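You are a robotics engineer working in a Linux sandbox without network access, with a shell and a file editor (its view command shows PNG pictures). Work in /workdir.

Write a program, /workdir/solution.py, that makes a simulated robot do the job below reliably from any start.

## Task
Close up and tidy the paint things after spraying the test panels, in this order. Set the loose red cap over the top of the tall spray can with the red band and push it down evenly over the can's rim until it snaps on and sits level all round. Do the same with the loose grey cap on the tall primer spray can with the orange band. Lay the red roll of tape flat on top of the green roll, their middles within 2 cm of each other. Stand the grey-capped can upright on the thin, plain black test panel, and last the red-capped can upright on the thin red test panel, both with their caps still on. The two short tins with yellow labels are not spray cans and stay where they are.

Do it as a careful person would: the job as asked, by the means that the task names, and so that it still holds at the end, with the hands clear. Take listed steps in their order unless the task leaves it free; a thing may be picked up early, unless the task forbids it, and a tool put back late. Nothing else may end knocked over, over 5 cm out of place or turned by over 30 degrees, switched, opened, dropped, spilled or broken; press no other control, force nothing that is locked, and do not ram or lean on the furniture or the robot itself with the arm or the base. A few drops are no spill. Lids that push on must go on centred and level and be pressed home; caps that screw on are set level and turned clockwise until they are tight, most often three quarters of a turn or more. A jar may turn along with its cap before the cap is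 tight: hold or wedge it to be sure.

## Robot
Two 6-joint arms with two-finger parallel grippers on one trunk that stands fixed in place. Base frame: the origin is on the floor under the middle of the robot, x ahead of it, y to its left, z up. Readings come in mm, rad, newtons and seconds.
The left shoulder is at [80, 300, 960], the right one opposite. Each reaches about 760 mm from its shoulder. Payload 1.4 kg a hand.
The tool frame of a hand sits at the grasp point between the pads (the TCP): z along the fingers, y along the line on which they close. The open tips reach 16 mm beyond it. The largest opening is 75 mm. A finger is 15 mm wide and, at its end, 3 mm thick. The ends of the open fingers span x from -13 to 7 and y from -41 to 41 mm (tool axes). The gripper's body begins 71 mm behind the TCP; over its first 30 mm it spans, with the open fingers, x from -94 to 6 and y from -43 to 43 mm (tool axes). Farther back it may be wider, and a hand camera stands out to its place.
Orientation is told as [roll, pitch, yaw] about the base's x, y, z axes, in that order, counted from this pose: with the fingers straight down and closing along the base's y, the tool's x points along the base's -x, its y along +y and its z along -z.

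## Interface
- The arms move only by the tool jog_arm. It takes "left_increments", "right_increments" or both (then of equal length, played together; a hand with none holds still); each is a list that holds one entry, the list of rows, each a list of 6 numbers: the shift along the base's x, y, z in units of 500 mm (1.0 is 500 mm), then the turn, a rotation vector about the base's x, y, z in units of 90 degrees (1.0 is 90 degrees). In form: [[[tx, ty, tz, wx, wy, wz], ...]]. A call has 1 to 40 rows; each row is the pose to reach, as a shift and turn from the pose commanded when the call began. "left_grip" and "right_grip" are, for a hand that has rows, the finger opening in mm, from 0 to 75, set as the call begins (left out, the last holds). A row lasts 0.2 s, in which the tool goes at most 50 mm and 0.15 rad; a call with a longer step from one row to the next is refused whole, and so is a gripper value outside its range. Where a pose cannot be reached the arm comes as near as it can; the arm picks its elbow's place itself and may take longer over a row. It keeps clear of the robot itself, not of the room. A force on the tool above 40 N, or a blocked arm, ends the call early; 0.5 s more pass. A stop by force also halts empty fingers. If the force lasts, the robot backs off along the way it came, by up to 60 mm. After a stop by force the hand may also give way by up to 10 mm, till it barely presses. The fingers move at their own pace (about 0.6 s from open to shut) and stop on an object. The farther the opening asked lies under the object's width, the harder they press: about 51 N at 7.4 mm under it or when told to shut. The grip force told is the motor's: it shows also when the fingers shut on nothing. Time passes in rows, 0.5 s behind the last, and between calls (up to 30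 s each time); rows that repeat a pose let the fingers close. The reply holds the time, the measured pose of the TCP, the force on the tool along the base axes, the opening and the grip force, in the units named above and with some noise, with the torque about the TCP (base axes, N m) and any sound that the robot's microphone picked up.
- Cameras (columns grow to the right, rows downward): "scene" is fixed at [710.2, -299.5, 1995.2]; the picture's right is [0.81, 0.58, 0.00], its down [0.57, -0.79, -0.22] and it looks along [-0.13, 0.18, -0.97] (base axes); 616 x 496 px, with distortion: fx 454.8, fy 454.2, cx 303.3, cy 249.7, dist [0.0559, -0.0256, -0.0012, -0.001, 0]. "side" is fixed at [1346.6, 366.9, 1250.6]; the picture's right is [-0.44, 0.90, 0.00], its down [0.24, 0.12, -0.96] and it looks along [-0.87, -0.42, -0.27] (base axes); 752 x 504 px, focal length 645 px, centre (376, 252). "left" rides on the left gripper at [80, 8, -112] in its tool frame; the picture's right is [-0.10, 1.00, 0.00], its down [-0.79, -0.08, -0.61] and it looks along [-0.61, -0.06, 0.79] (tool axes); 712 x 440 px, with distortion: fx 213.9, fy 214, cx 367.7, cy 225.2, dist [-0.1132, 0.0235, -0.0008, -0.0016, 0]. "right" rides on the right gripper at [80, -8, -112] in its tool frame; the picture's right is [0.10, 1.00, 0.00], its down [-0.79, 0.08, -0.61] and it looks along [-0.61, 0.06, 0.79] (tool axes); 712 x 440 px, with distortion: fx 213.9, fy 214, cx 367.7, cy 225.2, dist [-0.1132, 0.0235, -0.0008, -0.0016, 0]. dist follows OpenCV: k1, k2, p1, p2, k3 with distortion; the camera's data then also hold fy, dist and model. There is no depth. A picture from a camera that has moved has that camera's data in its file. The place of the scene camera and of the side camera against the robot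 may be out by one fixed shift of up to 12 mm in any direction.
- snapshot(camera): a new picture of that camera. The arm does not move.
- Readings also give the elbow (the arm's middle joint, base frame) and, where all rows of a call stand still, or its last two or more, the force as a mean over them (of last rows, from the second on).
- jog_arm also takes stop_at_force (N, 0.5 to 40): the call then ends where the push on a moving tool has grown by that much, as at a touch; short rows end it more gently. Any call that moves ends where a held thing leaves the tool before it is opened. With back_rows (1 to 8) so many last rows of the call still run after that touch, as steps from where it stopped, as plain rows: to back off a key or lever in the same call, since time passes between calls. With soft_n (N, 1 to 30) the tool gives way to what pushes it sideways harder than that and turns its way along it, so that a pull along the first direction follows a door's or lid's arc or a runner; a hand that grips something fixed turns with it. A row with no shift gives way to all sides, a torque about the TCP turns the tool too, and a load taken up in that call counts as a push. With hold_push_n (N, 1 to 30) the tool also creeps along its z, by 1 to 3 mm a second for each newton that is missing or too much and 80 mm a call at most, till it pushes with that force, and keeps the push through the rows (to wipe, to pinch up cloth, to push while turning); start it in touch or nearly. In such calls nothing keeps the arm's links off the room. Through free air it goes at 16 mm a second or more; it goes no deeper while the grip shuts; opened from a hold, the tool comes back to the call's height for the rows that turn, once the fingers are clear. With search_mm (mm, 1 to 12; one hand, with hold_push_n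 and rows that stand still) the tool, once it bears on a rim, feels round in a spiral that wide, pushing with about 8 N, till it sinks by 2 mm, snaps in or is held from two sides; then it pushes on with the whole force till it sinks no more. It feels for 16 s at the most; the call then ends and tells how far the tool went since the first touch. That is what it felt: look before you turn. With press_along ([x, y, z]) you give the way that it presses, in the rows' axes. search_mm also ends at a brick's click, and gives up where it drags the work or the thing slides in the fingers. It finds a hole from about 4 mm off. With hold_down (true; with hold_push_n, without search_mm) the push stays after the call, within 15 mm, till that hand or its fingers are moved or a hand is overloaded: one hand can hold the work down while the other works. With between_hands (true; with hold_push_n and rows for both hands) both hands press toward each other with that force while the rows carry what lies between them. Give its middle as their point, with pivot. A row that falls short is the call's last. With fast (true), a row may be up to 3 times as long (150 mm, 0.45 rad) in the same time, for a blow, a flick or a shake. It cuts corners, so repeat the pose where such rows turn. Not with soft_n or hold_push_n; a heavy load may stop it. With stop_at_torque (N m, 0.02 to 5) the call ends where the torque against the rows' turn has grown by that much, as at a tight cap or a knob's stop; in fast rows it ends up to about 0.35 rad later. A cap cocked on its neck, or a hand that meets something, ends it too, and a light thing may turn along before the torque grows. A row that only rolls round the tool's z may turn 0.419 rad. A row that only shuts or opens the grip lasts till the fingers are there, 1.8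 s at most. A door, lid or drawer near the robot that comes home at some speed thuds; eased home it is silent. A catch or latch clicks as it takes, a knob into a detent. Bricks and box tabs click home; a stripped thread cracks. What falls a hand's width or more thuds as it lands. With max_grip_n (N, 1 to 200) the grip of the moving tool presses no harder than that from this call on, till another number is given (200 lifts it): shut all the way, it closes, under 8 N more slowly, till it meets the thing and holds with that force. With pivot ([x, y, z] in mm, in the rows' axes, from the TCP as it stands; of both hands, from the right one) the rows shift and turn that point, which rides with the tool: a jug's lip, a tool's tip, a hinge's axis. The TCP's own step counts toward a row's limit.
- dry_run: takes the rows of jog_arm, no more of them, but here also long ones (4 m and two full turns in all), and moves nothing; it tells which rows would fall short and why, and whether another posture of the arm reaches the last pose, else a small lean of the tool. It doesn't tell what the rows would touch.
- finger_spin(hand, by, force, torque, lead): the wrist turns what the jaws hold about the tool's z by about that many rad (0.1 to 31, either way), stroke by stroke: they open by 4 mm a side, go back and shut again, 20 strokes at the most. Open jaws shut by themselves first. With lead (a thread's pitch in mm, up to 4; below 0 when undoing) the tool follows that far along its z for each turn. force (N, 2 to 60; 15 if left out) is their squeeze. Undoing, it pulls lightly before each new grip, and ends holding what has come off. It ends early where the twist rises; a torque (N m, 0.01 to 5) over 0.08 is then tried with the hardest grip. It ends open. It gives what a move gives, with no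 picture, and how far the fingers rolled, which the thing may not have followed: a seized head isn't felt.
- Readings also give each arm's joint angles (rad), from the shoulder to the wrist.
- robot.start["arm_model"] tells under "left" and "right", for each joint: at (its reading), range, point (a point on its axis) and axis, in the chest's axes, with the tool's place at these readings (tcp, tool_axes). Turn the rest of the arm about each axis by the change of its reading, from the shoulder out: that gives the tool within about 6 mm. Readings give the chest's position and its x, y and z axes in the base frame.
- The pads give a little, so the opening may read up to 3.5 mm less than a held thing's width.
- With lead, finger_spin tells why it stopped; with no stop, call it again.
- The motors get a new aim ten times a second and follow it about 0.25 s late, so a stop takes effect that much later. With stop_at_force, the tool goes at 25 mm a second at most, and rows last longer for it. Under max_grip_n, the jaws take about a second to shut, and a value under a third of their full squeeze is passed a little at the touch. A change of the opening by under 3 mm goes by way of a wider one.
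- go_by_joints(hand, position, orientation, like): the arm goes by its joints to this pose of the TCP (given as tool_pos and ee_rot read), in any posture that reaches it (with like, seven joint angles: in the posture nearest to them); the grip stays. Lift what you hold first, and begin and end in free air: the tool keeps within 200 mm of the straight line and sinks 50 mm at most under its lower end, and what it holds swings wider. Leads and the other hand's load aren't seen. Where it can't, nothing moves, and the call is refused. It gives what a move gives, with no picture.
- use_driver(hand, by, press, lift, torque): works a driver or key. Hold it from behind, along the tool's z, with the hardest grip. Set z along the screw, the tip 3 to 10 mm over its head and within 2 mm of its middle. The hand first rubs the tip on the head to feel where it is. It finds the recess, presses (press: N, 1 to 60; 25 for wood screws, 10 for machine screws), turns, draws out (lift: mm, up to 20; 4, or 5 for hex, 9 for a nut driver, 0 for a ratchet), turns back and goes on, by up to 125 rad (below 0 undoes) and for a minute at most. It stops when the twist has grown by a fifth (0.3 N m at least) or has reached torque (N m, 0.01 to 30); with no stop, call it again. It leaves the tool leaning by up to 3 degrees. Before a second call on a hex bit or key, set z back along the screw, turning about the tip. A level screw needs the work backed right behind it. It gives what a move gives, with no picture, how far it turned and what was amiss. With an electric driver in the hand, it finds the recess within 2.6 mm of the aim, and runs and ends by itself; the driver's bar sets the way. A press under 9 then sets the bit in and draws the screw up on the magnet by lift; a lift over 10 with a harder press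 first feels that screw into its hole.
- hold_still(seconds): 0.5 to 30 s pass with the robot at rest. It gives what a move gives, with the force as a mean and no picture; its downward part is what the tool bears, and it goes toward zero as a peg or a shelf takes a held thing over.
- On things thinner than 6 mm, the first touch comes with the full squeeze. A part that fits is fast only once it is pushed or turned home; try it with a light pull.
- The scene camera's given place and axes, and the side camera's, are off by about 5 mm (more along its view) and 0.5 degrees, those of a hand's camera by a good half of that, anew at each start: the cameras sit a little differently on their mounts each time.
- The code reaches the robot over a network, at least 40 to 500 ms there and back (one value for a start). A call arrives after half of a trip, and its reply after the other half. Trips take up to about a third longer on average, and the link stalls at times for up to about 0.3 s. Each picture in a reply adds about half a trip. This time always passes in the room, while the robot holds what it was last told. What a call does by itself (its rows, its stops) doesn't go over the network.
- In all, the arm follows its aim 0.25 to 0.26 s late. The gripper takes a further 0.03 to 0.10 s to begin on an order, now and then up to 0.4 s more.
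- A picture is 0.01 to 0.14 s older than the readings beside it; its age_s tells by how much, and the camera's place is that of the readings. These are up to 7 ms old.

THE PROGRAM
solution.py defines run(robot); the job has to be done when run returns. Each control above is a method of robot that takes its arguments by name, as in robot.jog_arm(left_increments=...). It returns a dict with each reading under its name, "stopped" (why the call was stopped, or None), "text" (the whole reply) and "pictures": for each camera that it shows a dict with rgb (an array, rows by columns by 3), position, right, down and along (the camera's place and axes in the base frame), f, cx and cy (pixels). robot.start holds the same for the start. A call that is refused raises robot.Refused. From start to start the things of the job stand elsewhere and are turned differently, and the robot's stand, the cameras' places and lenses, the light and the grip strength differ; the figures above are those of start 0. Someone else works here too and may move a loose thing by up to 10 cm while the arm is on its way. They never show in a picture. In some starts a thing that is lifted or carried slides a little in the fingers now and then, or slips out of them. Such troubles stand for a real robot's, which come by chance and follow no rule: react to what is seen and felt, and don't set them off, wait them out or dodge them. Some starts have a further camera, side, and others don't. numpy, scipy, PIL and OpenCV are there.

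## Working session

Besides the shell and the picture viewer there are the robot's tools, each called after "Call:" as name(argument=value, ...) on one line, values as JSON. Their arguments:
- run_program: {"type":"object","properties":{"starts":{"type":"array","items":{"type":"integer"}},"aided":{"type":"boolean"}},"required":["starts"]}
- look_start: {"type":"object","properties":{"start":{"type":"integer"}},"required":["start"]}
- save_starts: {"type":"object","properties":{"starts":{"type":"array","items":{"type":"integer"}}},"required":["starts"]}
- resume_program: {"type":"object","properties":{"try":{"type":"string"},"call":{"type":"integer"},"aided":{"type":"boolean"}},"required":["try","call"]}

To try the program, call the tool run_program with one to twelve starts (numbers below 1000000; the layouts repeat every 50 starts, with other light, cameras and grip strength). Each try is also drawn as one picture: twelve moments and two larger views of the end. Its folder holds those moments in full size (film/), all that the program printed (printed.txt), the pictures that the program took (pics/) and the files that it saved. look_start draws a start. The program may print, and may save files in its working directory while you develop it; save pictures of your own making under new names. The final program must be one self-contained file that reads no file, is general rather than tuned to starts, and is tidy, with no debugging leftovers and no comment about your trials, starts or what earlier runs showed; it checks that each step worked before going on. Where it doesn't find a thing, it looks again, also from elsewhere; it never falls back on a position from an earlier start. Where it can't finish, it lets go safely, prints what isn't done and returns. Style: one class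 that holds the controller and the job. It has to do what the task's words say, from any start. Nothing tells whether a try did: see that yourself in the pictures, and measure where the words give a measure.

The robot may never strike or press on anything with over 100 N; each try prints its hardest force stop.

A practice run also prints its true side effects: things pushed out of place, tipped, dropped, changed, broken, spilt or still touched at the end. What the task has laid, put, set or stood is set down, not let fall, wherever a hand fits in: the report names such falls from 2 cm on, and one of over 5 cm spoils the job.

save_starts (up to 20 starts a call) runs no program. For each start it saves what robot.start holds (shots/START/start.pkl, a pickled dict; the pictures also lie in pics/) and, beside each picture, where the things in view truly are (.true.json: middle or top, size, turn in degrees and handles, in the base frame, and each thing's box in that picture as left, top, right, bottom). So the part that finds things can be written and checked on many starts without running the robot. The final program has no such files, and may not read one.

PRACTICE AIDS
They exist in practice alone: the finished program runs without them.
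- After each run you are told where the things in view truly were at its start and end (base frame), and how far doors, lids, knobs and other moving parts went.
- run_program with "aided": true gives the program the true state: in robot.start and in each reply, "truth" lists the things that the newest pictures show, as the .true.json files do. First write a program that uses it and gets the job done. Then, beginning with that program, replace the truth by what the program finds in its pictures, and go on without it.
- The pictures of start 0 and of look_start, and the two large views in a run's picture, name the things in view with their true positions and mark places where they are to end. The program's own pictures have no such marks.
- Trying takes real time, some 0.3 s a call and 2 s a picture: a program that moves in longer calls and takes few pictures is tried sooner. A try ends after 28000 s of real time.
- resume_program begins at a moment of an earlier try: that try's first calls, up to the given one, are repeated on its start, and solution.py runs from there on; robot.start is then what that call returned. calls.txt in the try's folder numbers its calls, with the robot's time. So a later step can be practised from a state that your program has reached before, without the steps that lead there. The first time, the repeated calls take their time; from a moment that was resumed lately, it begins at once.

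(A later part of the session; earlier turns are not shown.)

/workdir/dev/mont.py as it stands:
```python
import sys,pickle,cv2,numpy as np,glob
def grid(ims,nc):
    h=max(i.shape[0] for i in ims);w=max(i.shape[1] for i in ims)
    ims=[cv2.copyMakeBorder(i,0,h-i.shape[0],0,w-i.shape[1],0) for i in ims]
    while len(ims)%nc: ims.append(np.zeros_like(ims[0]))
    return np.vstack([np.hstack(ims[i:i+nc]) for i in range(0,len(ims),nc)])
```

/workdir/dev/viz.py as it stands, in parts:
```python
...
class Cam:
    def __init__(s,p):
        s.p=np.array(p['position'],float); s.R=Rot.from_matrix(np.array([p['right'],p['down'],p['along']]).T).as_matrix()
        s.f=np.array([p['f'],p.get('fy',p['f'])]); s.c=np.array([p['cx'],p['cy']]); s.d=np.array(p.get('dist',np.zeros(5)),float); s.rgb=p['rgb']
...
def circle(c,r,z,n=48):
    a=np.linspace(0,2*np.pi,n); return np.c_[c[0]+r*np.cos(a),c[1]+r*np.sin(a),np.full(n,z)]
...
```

View /workdir/view/a.png

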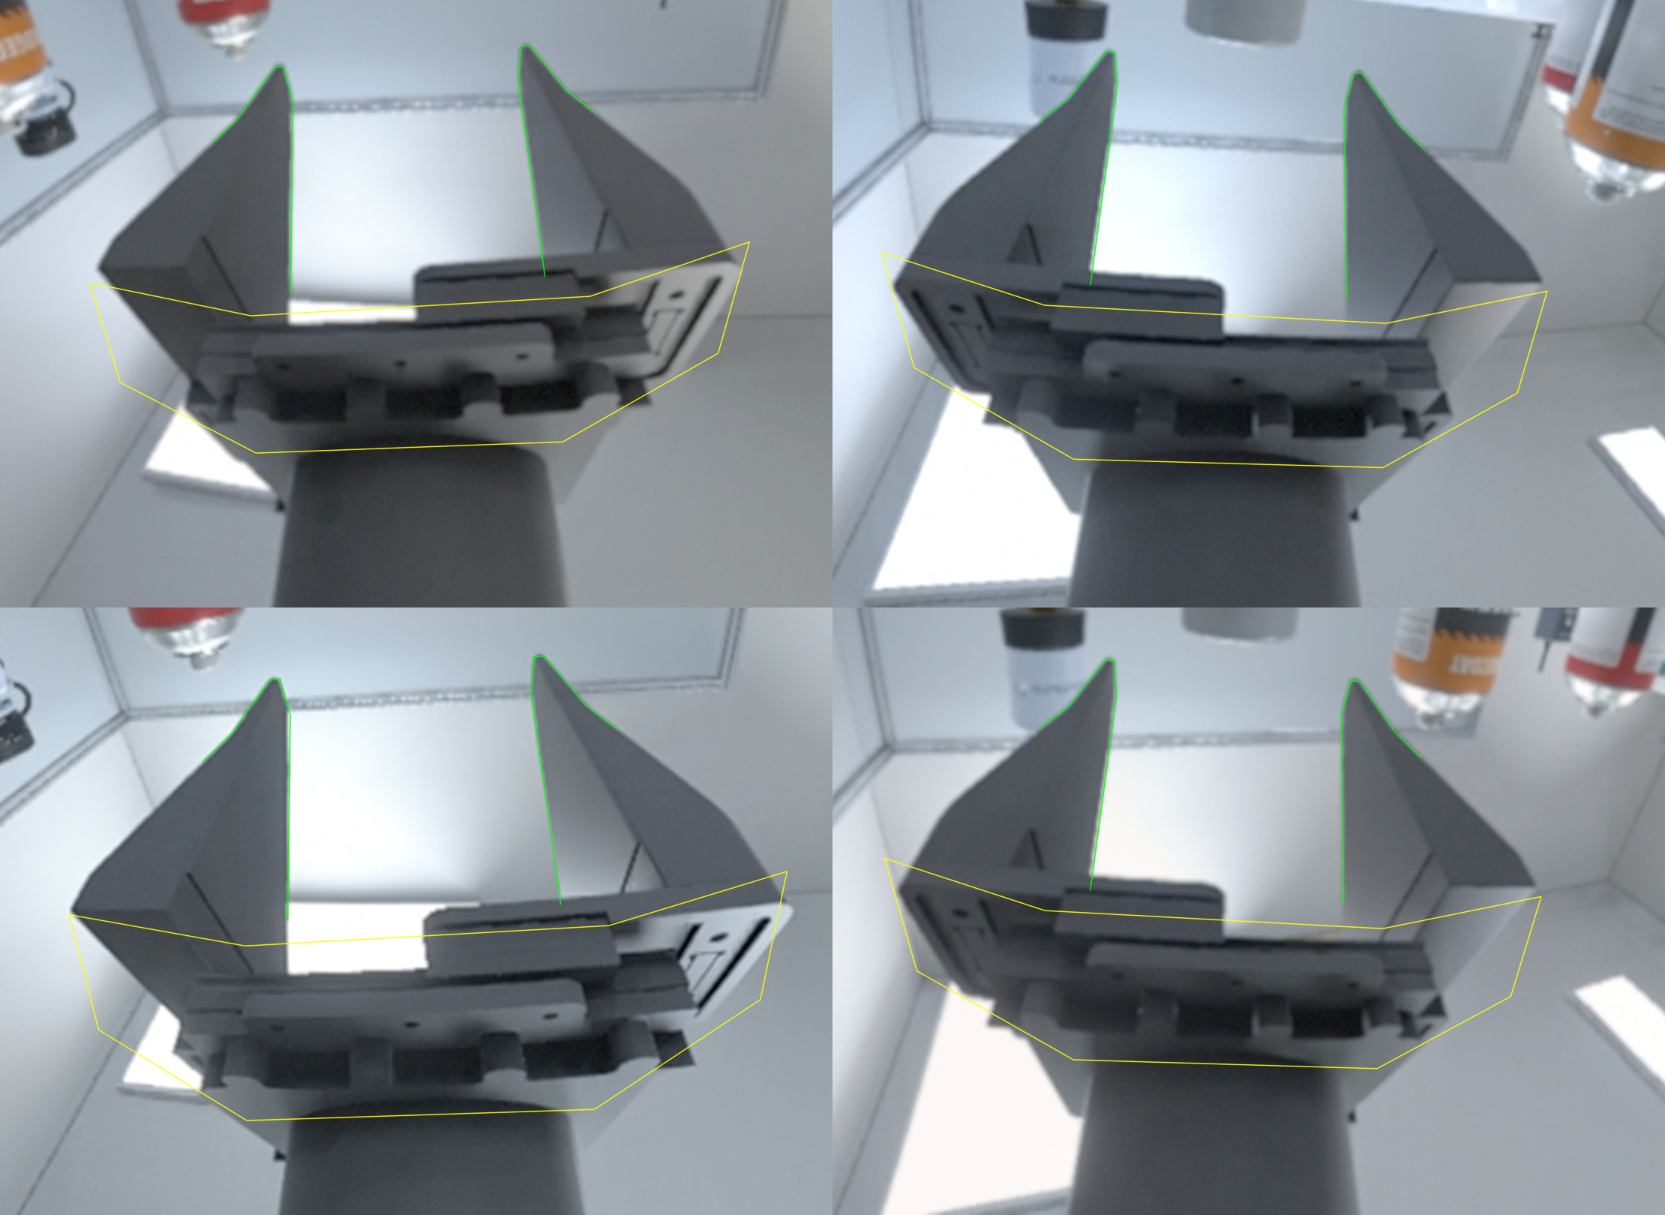

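```bash
mkdir -p /workdir/src; cd /workdir; cat > src/a_core.py <<'E'
"""Cap two spray cans, stack two rolls of tape and stand the cans on their test panels.

Things are found by fitting their outlines to the pictures. One Kalman filter holds their
places together with the errors of the arms and cameras, and every grasp and set-down is
steered by the hand's own camera. Lengths are in mm, angles in rad, poses 4 x 4 matrices.
"""
from itertools import product
from types import SimpleNamespace

import cv2
import numpy as np
from numpy.linalg import inv, norm
from scipy.spatial import ConvexHull
from scipy.spatial.transform import Rotation

DEG = np.pi / 180
TABLE = 850.0
HANDS = ("left", "right")

# Outlines of the round things from the foot up: radius, height, whether the ring there shows
# as a line, and the colour of the wall that follows ("own" is the thing's colour).
CAP = [(0, 0, 0, ""), (33, 0, 1, "own"), (32.6, 22, 0, "own"), (32.2, 44, 0, "own"),
       (31.3, 48, 0, ""), (29, 50.5, 0, ""), (25, 51.5, 0, "own"), (0, 51.5, 0, "")]
TIN = [(0, 0, 0, ""), (37, 0, 0, ""), (37, 3, 0, ""), (36, 5, 0, "yellow"), (36, 31, 0, ""),
       (36, 67, 0, ""), (37, 68.5, 0, ""), (37, 71, 0, ""), (36, 72, 0, "")]
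BODY = [(0, 0, 0, ""), (32, 0, 0, ""), (33, 1.5, 0, ""), (33, 135, 0, "band"),
        (33, 141, 0, "band")]
DOME = [(31.7, 146, 1, ""), (31.7, 148, 0, ""), (30.5, 149.5, 0, ""), (27.5, 156, 0, ""),
        (23, 161.5, 0, ""), (16, 166, 0, ""), (16.5, 167.5, 0, ""), (15.5, 169, 0, ""),
        (7.5, 169, 0, ""), (7.5, 178, 0, ""), (6.5, 179, 0, ""), (0, 179, 0, "")]
TAPE = [(0, 0, 0, ""), (31, 0, 1, "own"), (31, 19, 0, "own"), (21, 19, 1, ""), (17, 19, 1, ""),
        (0, 19, 0, "")]
PANEL = (50.0, 37.5, 5.0)
TIN_TOP, SEAT = 72.0, 147.0

# Edge of an open finger as the hand's camera sees it, and the finger's bulk (tool frame).
FINGER_EDGE = [(-40.7, 37.5, -35), (-6.9, 37.5, 16), (6.5, 37.5, 16), (6.5, 40.5, 16),
               (8.5, 43.6, -12.5), (8, 48.3, -22.4)]
FINGER_ROOT = [(7, 59, -45), (7, 64, -68), (7, 37.5, -68), (-62, 37.5, -68), (-62, 60, -68)]
HUES = {"red": (-2, 13), "orange": (25, 11), "yellow": (50, 14), "green": (125, 40)}


# ---------------------------------------------------------------- poses

def rotation(vector):
    return cv2.Rodrigues(np.asarray(vector, float))[0]


def pose(turn=np.eye(3), place=(0, 0, 0)):
    result = np.eye(4)
    result[:3, :3], result[:3, 3] = turn, place
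    return result


def carry(frame, points):
    return np.asarray(points) @ frame[:3, :3].T + frame[:3, 3]


def shifted(frame, step):
    """The pose after a shift and a turn about its own origin, both in the outer axes."""
    return pose(rotation(step[3:]) @ frame[:3, :3], frame[:3, 3] + step[:3])


def offset(frame, origin):
    """The step that takes origin to frame."""
    turn = Rotation.from_matrix(frame[:3, :3] @ origin[:3, :3].T).as_rotvec()
    return np.r_[frame[:3, 3] - origin[:3, 3], turn]


def square(matrix):
    return Rotation.from_matrix(matrix).as_matrix()


def spread(frame, shifts, turns):
    """Covariance of a step from its deviations along and about the axes of frame."""
    root = np.kron(np.eye(2), frame[:3, :3]) * np.r_[shifts, np.multiply(turns, DEG)]
    return root @ root.T


# ---------------------------------------------------------------- shapes

def round_shape(profile, **colours):
    """A solid of revolution, with samples of its coloured walls and its convex hull."""
    radius, height, lines = (np.array([row[k] for row in profile], float) for k in range(3))
    angles = np.linspace(0, 2 * np.pi, 16, endpoint=False)
    ring = np.c_[np.cos(angles), np.sin(angles), np.zeros(16)]
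    paint = []
    for (r0, z0, _, colour), (r1, z1, _, _) in zip(profile, profile[1:]):
        if colour:
            normal = (ring * (z1 - z0) + [0, 0, r0 - r1]) / np.hypot(z1 - z0, r1 - r0)
            paint.append((colours.get(colour, colour),
                          ring * (r0 + r1) / 2 + [0, 0, (z0 + z1) / 2], normal))
    corners = np.vstack([ring * r + [0, 0, z] for r, z in zip(radius, height)])
    return SimpleNamespace(outline=lambda eye, gap: round_outline(radius, height, lines, eye, gap),
                           paint=paint, hull=hull(corners), radius=radius.max(),
                           height=height.max(), round=True)


def round_outline(radius, height, lines, eye, gap):
    """Points and tangents of the silhouette and the marked rings, as seen from eye."""
    far, bearing = np.hypot(eye[0], eye[1]), np.arctan2(eye[1], eye[0])
    dr, dz = np.diff(radius), np.diff(height)
    length = np.hypot(dr, dz)
    reach, limit = dz * far, dz * radius[:-1] + dr * (eye[2] - height[:-1])
    parts = []
    for k in np.flatnonzero(abs(reach) > abs(limit)):
        count = int(length[k] / gap + 0.6)
        along = (np.arange(count) + 0.5) / max(count, 1)
        for side in (1, -1):
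            angle = bearing + side * np.arccos(limit[k] / reach[k])
            out = np.array([np.cos(angle), np.sin(angle), 0])
            run = out * dr[k] + [0, 0, dz[k]]
            points = out * radius[k] + [0, 0, height[k]] + along[:, None] * run
            parts.append(np.c_[points, np.tile(run / length[k], (count, 1))])
    for k in range(1, len(length)):
        angle = np.linspace(0, 2 * np.pi, int(2 * np.pi * radius[k] / gap), endpoint=False)
        below, above = (reach[j] * np.cos(angle) > limit[j] for j in (k - 1, k))
        angle = bearing + angle[below | above if lines[k] else below ^ above]
        cos, sin = np.cos(angle), np.sin(angle)
        parts.append(np.c_[radius[k] * cos, radius[k] * sin, height[k] + 0 * cos, -sin, cos, 0 * cos])
    edge = np.vstack(parts)
    rays = eye - edge[:, :3]
    rays /= norm(rays, axis=1, keepdims=True)
    probes = edge[:, None, :3] + rays[:, None] * np.geomspace(1.5, 55, 10)[:, None]
    order = np.argsort(height, kind="stable")
    wall = np.interp(probes[..., 2], height[order], radius[order], left=0, right=0)
    return edge[~(norm(probes[..., :2], axis=2) < wall - 0.4).any(1)]


def line_outline(corners, gap):
    parts = []
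    for start, end in zip(corners, corners[1:]):
        run = np.subtract(end, start)
        count = max(1, int(norm(run) / gap))
        along = (np.arange(count)[:, None] + 0.5) / count
        parts.append(np.c_[start + along * run, np.tile(run / norm(run), (count, 1))])
    return np.vstack(parts)


def panel_shape(colour):
    top = np.array([(1, 1, 1), (-1, 1, 1), (-1, -1, 1), (1, -1, 1), (1, 1, 1)]) * PANEL

    def outline(eye, gap):
        edge = line_outline(top, gap)
        outward = np.cross(edge[:, 3:], [0, 0, 1])
        edge[((eye - edge[:, :3]) * outward).sum(1) > 0, 2] = 0
        return edge

    face = np.array(list(product(np.linspace(-0.8, 0.8, 5), (-0.7, 0, 0.7), [1]))) * PANEL
    return SimpleNamespace(outline=outline, paint=[(colour, face, 0 * face + [0, 0, 1])],
                           hull=hull(np.vstack([top, top * [1, 1, 0]])),
                           radius=PANEL[0], height=PANEL[2], round=False)


def finger_shape():
    def outline(_, gap):
        return np.vstack([line_outline(np.array(FINGER_EDGE) * [1, side, 1], gap)
                          for side in (1, -1)])

    return SimpleNamespace(outline=outline, paint=[], height=0.0)


def hull(points):
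    """Planes of the convex hull; a point lies inside where all give it a negative value."""
    return np.unique(ConvexHull(points).equations.round(4), axis=0)


def behind(points, eye, planes):
    """Which of the points the convex solid hides from eye."""
    here = points @ planes[:, :3].T + planes[:, 3]
    slope = here - (planes[:, :3] @ eye + planes[:, 3]) + 1e-9
    cross = here / slope
    enter = np.where(slope > 0, cross, 0).max(1).clip(0)
    return enter + 0.01 < np.where(slope < 0, cross, 1).min(1).clip(None, 1)


# ---------------------------------------------------------------- pictures

def project(view, points):
    """Pixels of points that are given in the camera's frame."""
    depth = np.maximum(points[..., 2], 1.0)
    x, y = ((points[..., k] / depth).clip(-3, 3) for k in (0, 1))
    k1, k2, p1, p2, k3 = view.lens
    r2 = x * x + y * y
    gain = 1 + r2 * (k1 + r2 * (k2 + r2 * k3))
    u = x * gain + 2 * p1 * x * y + p2 * (r2 + 2 * x * x)
    v = y * gain + 2 * p2 * x * y + p1 * (r2 + 2 * y * y)
    return np.stack([u, v], -1) * view.focal + view.centre


def sample(image, pixels):
    grid = pixels.reshape(len(pixels), -1, 2).astype(np.float32)
    values = cv2.remap(image, grid, None, cv2.INTER_LINEAR)
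    return values.reshape(pixels.shape[:-1] + image.shape[2:])


def make_view(picture):
    axes = square(np.array([picture[key] for key in ("right", "down", "along")]).T)
    return SimpleNamespace(
        image=cv2.GaussianBlur(np.asarray(picture["rgb"], np.float32) / 255, (0, 0), 0.6),
        given=pose(axes, picture["position"]), lens=picture.get("dist", np.zeros(5)),
        focal=np.array([picture["f"], picture.get("fy", picture["f"])]),
        centre=np.array([picture["cx"], picture["cy"]]), fields={})


def table_white(view):
    """Colour of the bare table, which most of the work area shows."""
    spots = np.array(list(product(np.arange(460, 700, 10), np.arange(-500, 500, 10), [TABLE])))
    values = sample(view.image, project(view, carry(inv(view.given), spots))[:, None])[:, 0]
    values = values[values.min(1) > 0]
    return np.median(values[values.sum(1) >= np.median(values.sum(1))], axis=0)


def develop(view, white):
    """Add the colour maps and the thinned, oriented edges to a view."""
    view.image = image = (view.image / white).astype(np.float32)
    hue, saturation, value = cv2.split(cv2.cvtColor(image, cv2.COLOR_RGB2HSV))
    vivid = ((saturation - 0.2) / 0.2).clip(0, 1) * (value / 0.1 - 0.5).clip(0, 1)
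    view.colours = {name: vivid * ((width - abs((hue - middle + 180) % 360 - 180)) / 5 + 0.5).clip(0, 1)
                    for name, (middle, width) in HUES.items()}
    view.colours["grey"] = (1 - vivid) * (np.minimum(value - 0.2, 0.95 - value) / 0.1).clip(0, 1)
    view.colours["black"] = (1 - vivid) * ((0.6 - value) / 0.25).clip(0, 1)
    dx, dy = (cv2.Sobel(image, cv2.CV_32F, *order) / 8 for order in ((1, 0), (0, 1)))
    double = np.dstack([(dx * dx - dy * dy).sum(2), (2 * dx * dy).sum(2)])
    power = norm(double, axis=2, keepdims=True)
    ridge = cv2.Canny((dx * 4000).astype(np.int16), (dy * 4000).astype(np.int16), 25, 25,
                      L2gradient=True)
    view.edges = double / (power + 0.02 ** 2) * (ridge[..., None] > 0)


def edge_field(view, blur):
    if blur not in view.fields:
        view.fields[blur] = cv2.GaussianBlur(view.edges, (0, 0), blur) * np.float32(2.5 * blur)
    return view.fields[blur]


def in_sight(view, points, blockers):
    pixels = project(view, points)
    size = np.array(view.image.shape[1::-1])
    seen = ((pixels > 3) & (pixels < size - 4)).all(1)
    seen &= norm(points[:, :2], axis=1) < 1.9 * points[:, 2]
    for frame, planes in blockers:
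        back = inv(frame)
        seen &= ~behind(carry(back, points), back[:3, 3], planes)
    return seen


def render(view, shape, frame, blockers, spacing):
    """What the camera should see of a shape: its outline, and spots of its colours."""
    eye = inv(frame)[:3, 3]
    gap = max(1.2, spacing * norm(eye - [0, 0, shape.height / 2]) / view.focal[0])
    edge = shape.outline(eye, gap)
    points = carry(frame, edge[:, :3])
    seen = in_sight(view, points, blockers)
    if seen.sum() < 12:
        return None
    points, tangents = points[seen], edge[seen, 3:] @ frame[:3, :3].T
    pixels = project(view, points)
    run = project(view, points + 0.2 * tangents) - pixels
    normals = run[:, ::-1] * [-1, 1] / (norm(run, axis=1, keepdims=True) + 1e-9)
    slope = np.stack([((project(view, points + 0.1 * axis) - pixels) * normals).sum(1) / 0.1
                      for axis in np.eye(3)], 1)
    spots = []
    for colour, places, facing in shape.paint:
        rays = eye - places
        weight = (rays * facing).sum(1) / norm(rays, axis=1) - 0.15
        places = carry(frame, places)
        keep = (weight > 0) & in_sight(view, places, blockers)
        if keep.any():
            spots.append((colour, places[keep], weight[keep]))
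    return SimpleNamespace(points=points, pixels=pixels, normals=normals, spots=spots,
                           jacobian=np.c_[slope, np.cross(points - frame[:3, 3], slope)],
                           share=seen.mean(), origin=frame[:3, 3])


def rate(view, model, steps, blur):
    """Agreement of edges and of colours with the model, for each small step of its pose."""
    turns = Rotation.from_rotvec(steps[:, 3:]).as_matrix().transpose(0, 2, 1).astype(np.float32)
    places = (steps[:, None, :3] + model.origin).astype(np.float32)

    def pixels(points):
        return project(view, (points - model.origin).astype(np.float32) @ turns + places)

    nx, ny = model.normals.T
    field = sample(edge_field(view, blur), pixels(model.points))
    edges = (field[..., 0] * (nx * nx - ny * ny) + field[..., 1] * 2 * nx * ny).clip(-0.5, 1)
    colour, total = np.zeros(len(steps)), 0.0
    for name, points, weight in model.spots:
        colour += sample(view.colours[name], pixels(points)) @ weight
        total += weight.sum()
    return edges.mean(1), (colour + 0.25) / (total + 0.5)


def scan(view, model, covariance, pitch, extent=3.0, budget=4000):
    """Best step on a grid that covers the covariance; gives the grid cell's covariance too."""
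    root = np.linalg.cholesky(covariance)
    motion = model.jacobian @ root
    sizes, axes = np.linalg.eigh(motion.T @ motion / len(motion))
    sizes = np.sqrt(sizes.clip(1e-9))
    while np.prod(2 * np.round(extent * sizes / pitch) + 1) > 2 * budget:
        pitch *= 1.1
    ticks = [np.arange(-n, n + 1) * pitch / size
             for size, n in zip(sizes, np.round(extent * sizes / pitch))]
    grid = np.stack(np.meshgrid(*ticks), -1).reshape(-1, 6)
    grid = grid[norm(grid, axis=1) <= 1.25 * extent]
    steps = grid @ (root @ axes).T
    edges, colour = rate(view, model, steps, max(1.0, round(1.4 * pitch) / 2))
    scores = edges + 0.6 * colour - 0.01 * (grid * grid).sum(1) * (extent > 2)
    cell = root @ axes * np.minimum(1, 0.5 * pitch / sizes)
    return scores.max(), steps[scores.argmax()], cell @ cell.T


def edge_gaps(view, model, reach):
    """Distance along each outline normal to the likeliest edge, and how much that edge counts."""
    ticks = np.arange(-reach - 1.5, reach + 1.6, 0.5)
    across = model.normals[:, None, None] * ticks[:, None, None]
    along = (model.normals[:, ::-1] * [1, -1])[:, None, None] * np.array([[-1.0], [0], [1]])
    strips = sample(view.image, model.pixels[:, None, None] + across + along).mean(2)
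    slope, ticks = norm(strips[:, 2:] - strips[:, :-2], axis=2), ticks[2:-2]
    before, here, after = slope[:, :-2], slope[:, 1:-1], slope[:, 2:]
    peaks = here * (here >= before) * (here > after)
    best = np.arange(len(peaks)), (np.sqrt(peaks) * np.exp(-(ticks / reach) ** 2)).argmax(1)
    fine = (before - after)[best] / ((before - 2 * here + after)[best] - 1e-9) / 4
    return ticks[best[1]] + fine.clip(-0.5, 0.5), (peaks[best] / 0.05).clip(0, 1)


def locate(view, shape, guess, covariance, blockers=()):
    """Fit a shape near its guessed pose in the camera's frame; None if it is out of sight."""
    frame, cell = guess, covariance
    for spacing, pitch in ((5, 2.0), (4, 1.0), (4, 0.7)):
        model = render(view, shape, frame, blockers, spacing)
        if model is None:
            return None
        _, step, cell = scan(view, model, cell, pitch, budget=2500)
        frame = shifted(frame, step)
    prior = inv(covariance)
    for reach in (3, 2.5, 2, 2):
        model = render(view, shape, frame, blockers, 2.5)
        if model is None:
            return None
        gaps, trust = edge_gaps(view, model, reach)
        step, drift = np.zeros(6), offset(frame, guess)
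        for _ in range(4):
            weight = trust / (1 + ((gaps - model.jacobian @ step) / (0.45 * reach)) ** 2) ** 2
            weighted = model.jacobian.T * weight * min(4.0, 120 / len(gaps))
            information = weighted @ model.jacobian
            step = np.linalg.solve(information + prior, weighted @ gaps - prior @ drift)
        frame = shifted(frame, step)
    edges, colour = rate(view, model, step[None], 1.0)
    drift = offset(frame, guess)
    return SimpleNamespace(frame=frame, information=information, pull=prior @ drift,
                           surprise=np.sqrt(drift @ prior @ drift), edges=edges[0],
                           colour=colour[0], share=model.share, count=len(gaps),
                           score=edges[0] + 0.6 * colour[0])


def sweep(view, shape, camera, height, places, size, blockers):
    """Search square patches of the table for an upright shape; best (score, x, y, yaw) first."""
    back, found = inv(camera), []
    yaws = [0.0] if shape.round else np.arange(0, 180, 30) * DEG
    for place, yaw in product(places, yaws):
        frame = back @ pose(rotation([0, 0, yaw]), [*place, height])
        model = render(view, shape, frame, blockers, 4)
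        if model is not None and model.share > 0.4:
            patch = spread(back, (size / 3, size / 3, 0.01), (0.01, 0.01, 0.01 if shape.round else 10))
            score, step, _ = scan(view, model, patch, 1.5, extent=1.7, budget=1500)
            frame = camera @ shifted(frame, step)
            found.append((score, frame[0, 3], frame[1, 3], np.arctan2(frame[1, 0], frame[0, 0])))
    return sorted(found, reverse=True)
E
cat > dev/t1.py <<'E'
import sys,glob,pickle,time; sys.path[:0]=['dev','src']
from a_core import *
np.set_printoptions(precision=2,suppress=True,linewidth=200)
def truth(T):
    o={}
    for n,ks in (('lid',('red cap','grey cap')),('spray can',('red can','grey can')),('small wax polish tin',('red tin','grey tin')),('paint test panel',('red panel','black panel')),('insulating tape',('green tape','red tape'))):
        for k,t in zip(ks,sorted([t for t in T if t['name']==n],key=lambda t:-t['centre'][1])): o[k]=t
    return o
st=lambda c:round_shape(TIN+[(r,z+72,m,k) for r,z,m,k in CAP[1:]],own=c)
SH={'red cap':st('red'),'grey cap':st('grey'),'red can':round_shape(BODY+DOME,band='red'),'grey can':round_shape(BODY+DOME,band='orange'),'red tape':round_shape(TAPE,own='red'),'green tape':round_shape(TAPE,own='green'),'red panel':panel_shape('red'),'black panel':panel_shape('black')}
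if __name__=='__main__':
  for f in sorted(glob.glob('runs/009*/log.pkl')+glob.glob('runs/008*/log.pkl')):
    L=pickle.load(open(f,'rb')); r=[r for t,r in L[1:] if 'scene' in r['pictures']][0]; T=truth(r['truth'])
    v=make_view(r['pictures']['scene']); develop(v,table_white(v)); t0=time.time()
    places=[p for p in product(np.arange(380,800,100),np.arange(-600,601,100)) if np.hypot(p[0]-60,abs(p[1])-300)<800]
    s=f[9:16]
    for k,sh in SH.items():
        o=np.array(sweep(v,sh,v.given,TABLE,places,100,[])); d=norm(o[:,1:3]-T[k]['centre'][:2],axis=1)
        oth=np.min([norm(o[:,1:3]-t['centre'][:2],axis=1) for t in T.values()],0)
        s+=' | %.2f %.2f %.2f'%(o[d<20,0].max(initial=0),o[d>30,0].max(),o[oth>35,0].max())
    print(s,round(time.time()-t0,1))
E
python dev/t1.py
```

```text
start0/ | 1.20 1.00 1.00 | 1.30 0.98 0.86 | 0.71 0.97 0.87 | 0.71 0.73 0.47 | 1.42 0.98 0.98 | 1.34 0.84 0.50 | 1.13 0.90 0.90 | 1.28 0.93 0.93 10.3
start2/ | 1.22 0.81 0.69 | 1.39 1.16 1.16 | 0.76 1.02 0.72 | 0.82 0.74 0.72 | 1.46 0.95 0.50 | 1.37 0.88 0.45 | 1.33 0.75 0.65 | 1.08 0.97 0.97 11.6
start3/ | 1.20 0.76 0.68 | 1.33 1.03 0.96 | 0.90 1.06 0.57 | 0.73 0.65 0.62 | 1.48 0.93 0.93 | 1.23 0.90 0.42 | 0.66 0.88 0.88 | 1.30 0.97 0.97 9.5
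start5/ | 1.27 0.78 0.70 | 1.36 1.06 1.06 | 0.91 1.09 0.68 | 1.00 0.72 0.50 | 1.48 0.94 0.53 | 1.46 0.91 0.53 | 1.39 0.80 0.61 | 1.15 1.00 1.00 12.9
start7/ | 1.23 0.95 0.86 | 0.00 0.97 0.94 | 0.67 1.02 0.88 | 0.82 0.66 0.56 | 1.41 0.93 0.93 | 1.09 0.84 0.40 | 1.26 0.81 0.71 | 0.99 1.02 1.02 10.7
start9/ | 1.31 0.83 0.64 | 1.25 1.24 0.86 | 0.77 1.03 0.61 | 0.79 0.77 0.59 | 1.44 0.89 0.54 | 1.37 0.86 0.54 | 1.54 0.90 0.67 | 1.48 1.04 1.04 11.2
start53 | 1.25 0.82 0.82 | 1.38 1.12 1.12 | 0.77 1.06 0.73 | 0.69 0.76 0.51 | 1.43 0.98 0.98 | 1.40 0.86 0.52 | 1.33 0.83 0.74 | 1.37 0.97 0.97 10.0
start58 | 1.39 0.77 0.49 | 1.35 1.09 0.97 | 0.86 1.13 0.72 | 0.79 0.79 0.61 | 1.48 0.93 0.93 | 1.23 0.90 0.42 | 1.29 0.87 0.74 | 1.44 0.93 0.93 14.4
start63 | 1.25 0.80 0.65 | 1.21 1.04 1.01 | 0.71 1.04 0.65 | 0.73 0.64 0.48 | 0.00 0.94 0.73 | 1.28 0.83 0.46 | 0.97 0.81 0.81 | 1.17 1.00 1.00 7.6
start67 | 1.25 0.76 0.76 | 1.04 1.11 0.86 | 0.88 1.02 0.71 | 0.69 0.88 0.44 | 1.35 0.88 0.59 | 0.81 0.81 0.35 | 1.40 0.80 0.55 | 1.10 0.94 0.94 6.1
start68 | 1.34 0.74 0.74 | 1.30 1.14 0.81 | 0.77 0.96 0.64 | 0.93 0.78 0.60 | 0.93 1.48 0.50 | 0.91 1.49 0.49 | 1.05 0.77 0.61 | 1.30 1.04 1.04 14.2
start75 | 1.40 0.71 0.68 | 1.17 1.08 0.85 | 0.85 1.07 0.63 | 0.97 0.78 0.55 | 1.40 0.93 0.74 | 1.40 0.83 0.52 | 1.24 0.75 0.71 | 1.24 1.01 1.01 13.7
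start76 | 1.38 0.76 0.53 | 1.33 1.22 0.96 | 0.67 1.05 0.66 | 0.87 0.75 0.70 | 1.36 0.94 0.57 | 1.36 0.79 0.36 | 1.25 0.71 0.57 | 1.25 0.72 0.65 13.9
start77 | 1.28 0.73 0.73 | 0.00 0.91 0.91 | 1.08 1.04 0.73 | 1.03 0.66 0.39 | 1.40 0.82 0.77 | 1.25 0.83 0.48 | 1.35 0.92 0.92 | 0.79 1.07 1.07 14.9
start80 | 1.36 0.79 0.79 | 0.00 1.12 0.86 | 0.78 0.96 0.69 | 1.01 0.77 0.68 | 0.74 0.89 0.69 | 0.42 0.84 0.54 | 1.30 0.81 0.76 | 0.77 0.89 0.89 13.6
start82 | 1.36 0.75 0.73 | 1.18 0.97 0.93 | 0.79 1.07 0.50 | 0.89 0.77 0.59 | 1.45 0.91 0.91 | 1.38 0.87 0.65 | 1.15 0.94 0.65 | 1.52 0.94 0.94 15.6
start86 | 1.45 0.91 0.65 | 1.12 0.95 0.77 | 0.92 1.15 0.62 | 1.03 0.80 0.40 | 1.42 0.94 0.40 | 1.34 0.85 0.40 | 1.26 0.86 0.80 | 1.28 0.95 0.95 14.4
start89 | 1.38 0.86 0.68 | 1.32 1.26 0.87 | 0.85 1.08 0.66 | 0.98 0.85 0.68 | 1.50 0.93 0.32 | 1.48 0.92 0.32 | 1.36 0.75 0.60 | 1.32 0.96 0.96 14.0
```

```bash
cd /workdir; cat > dev/t2.py <<'E'
from t1 import *
from mont import grid
def draw(im,v,sh,frame,col,k,bl=()):
    m=render(v,sh,frame,bl,1.5)
    if m is None: return
    for u in m.pixels: cv2.circle(im,tuple(np.round(((u+.5)*k-.5)*8).astype(int)),5,col,-1,cv2.LINE_AA,3)
if __name__=='__main__':
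  ims=[]
  for n in ('008_start7','009_start77','009_start80','009_start63'):
    L=pickle.load(open(f'runs/{n}/log.pkl','rb')); r=[r for t,r in L[1:] if 'scene' in r['pictures']][0]; T=truth(r['truth'])
    v=make_view(r['pictures']['scene']); develop(v,table_white(v))
    im=cv2.resize(r['pictures']['scene']['rgb'][...,::-1],None,fx=1.6,fy=1.6,interpolation=cv2.INTER_CUBIC)
    for k,sh in SH.items(): draw(im,v,sh,inv(v.given)@pose(rotation([0,0,T[k]['yaw']*DEG]),[*T[k]['centre'][:2],850]),(0,255,255),1.6)
    ims.append(im); print(v.given[:3,3],v.focal)
  cv2.imwrite('view/a.png',grid(ims,2))
E
python dev/t2.py
```

```text
[ 441.8  -63.7 2033.7] [457.1 456.4]
[ 238.4 -167.9 1910.2] [550.7 549.9]
[ 565.6  180.7 2020.6] [542.9 542.1]
[ 637.2 -424.4 2334.9] [520.  519.3]
```

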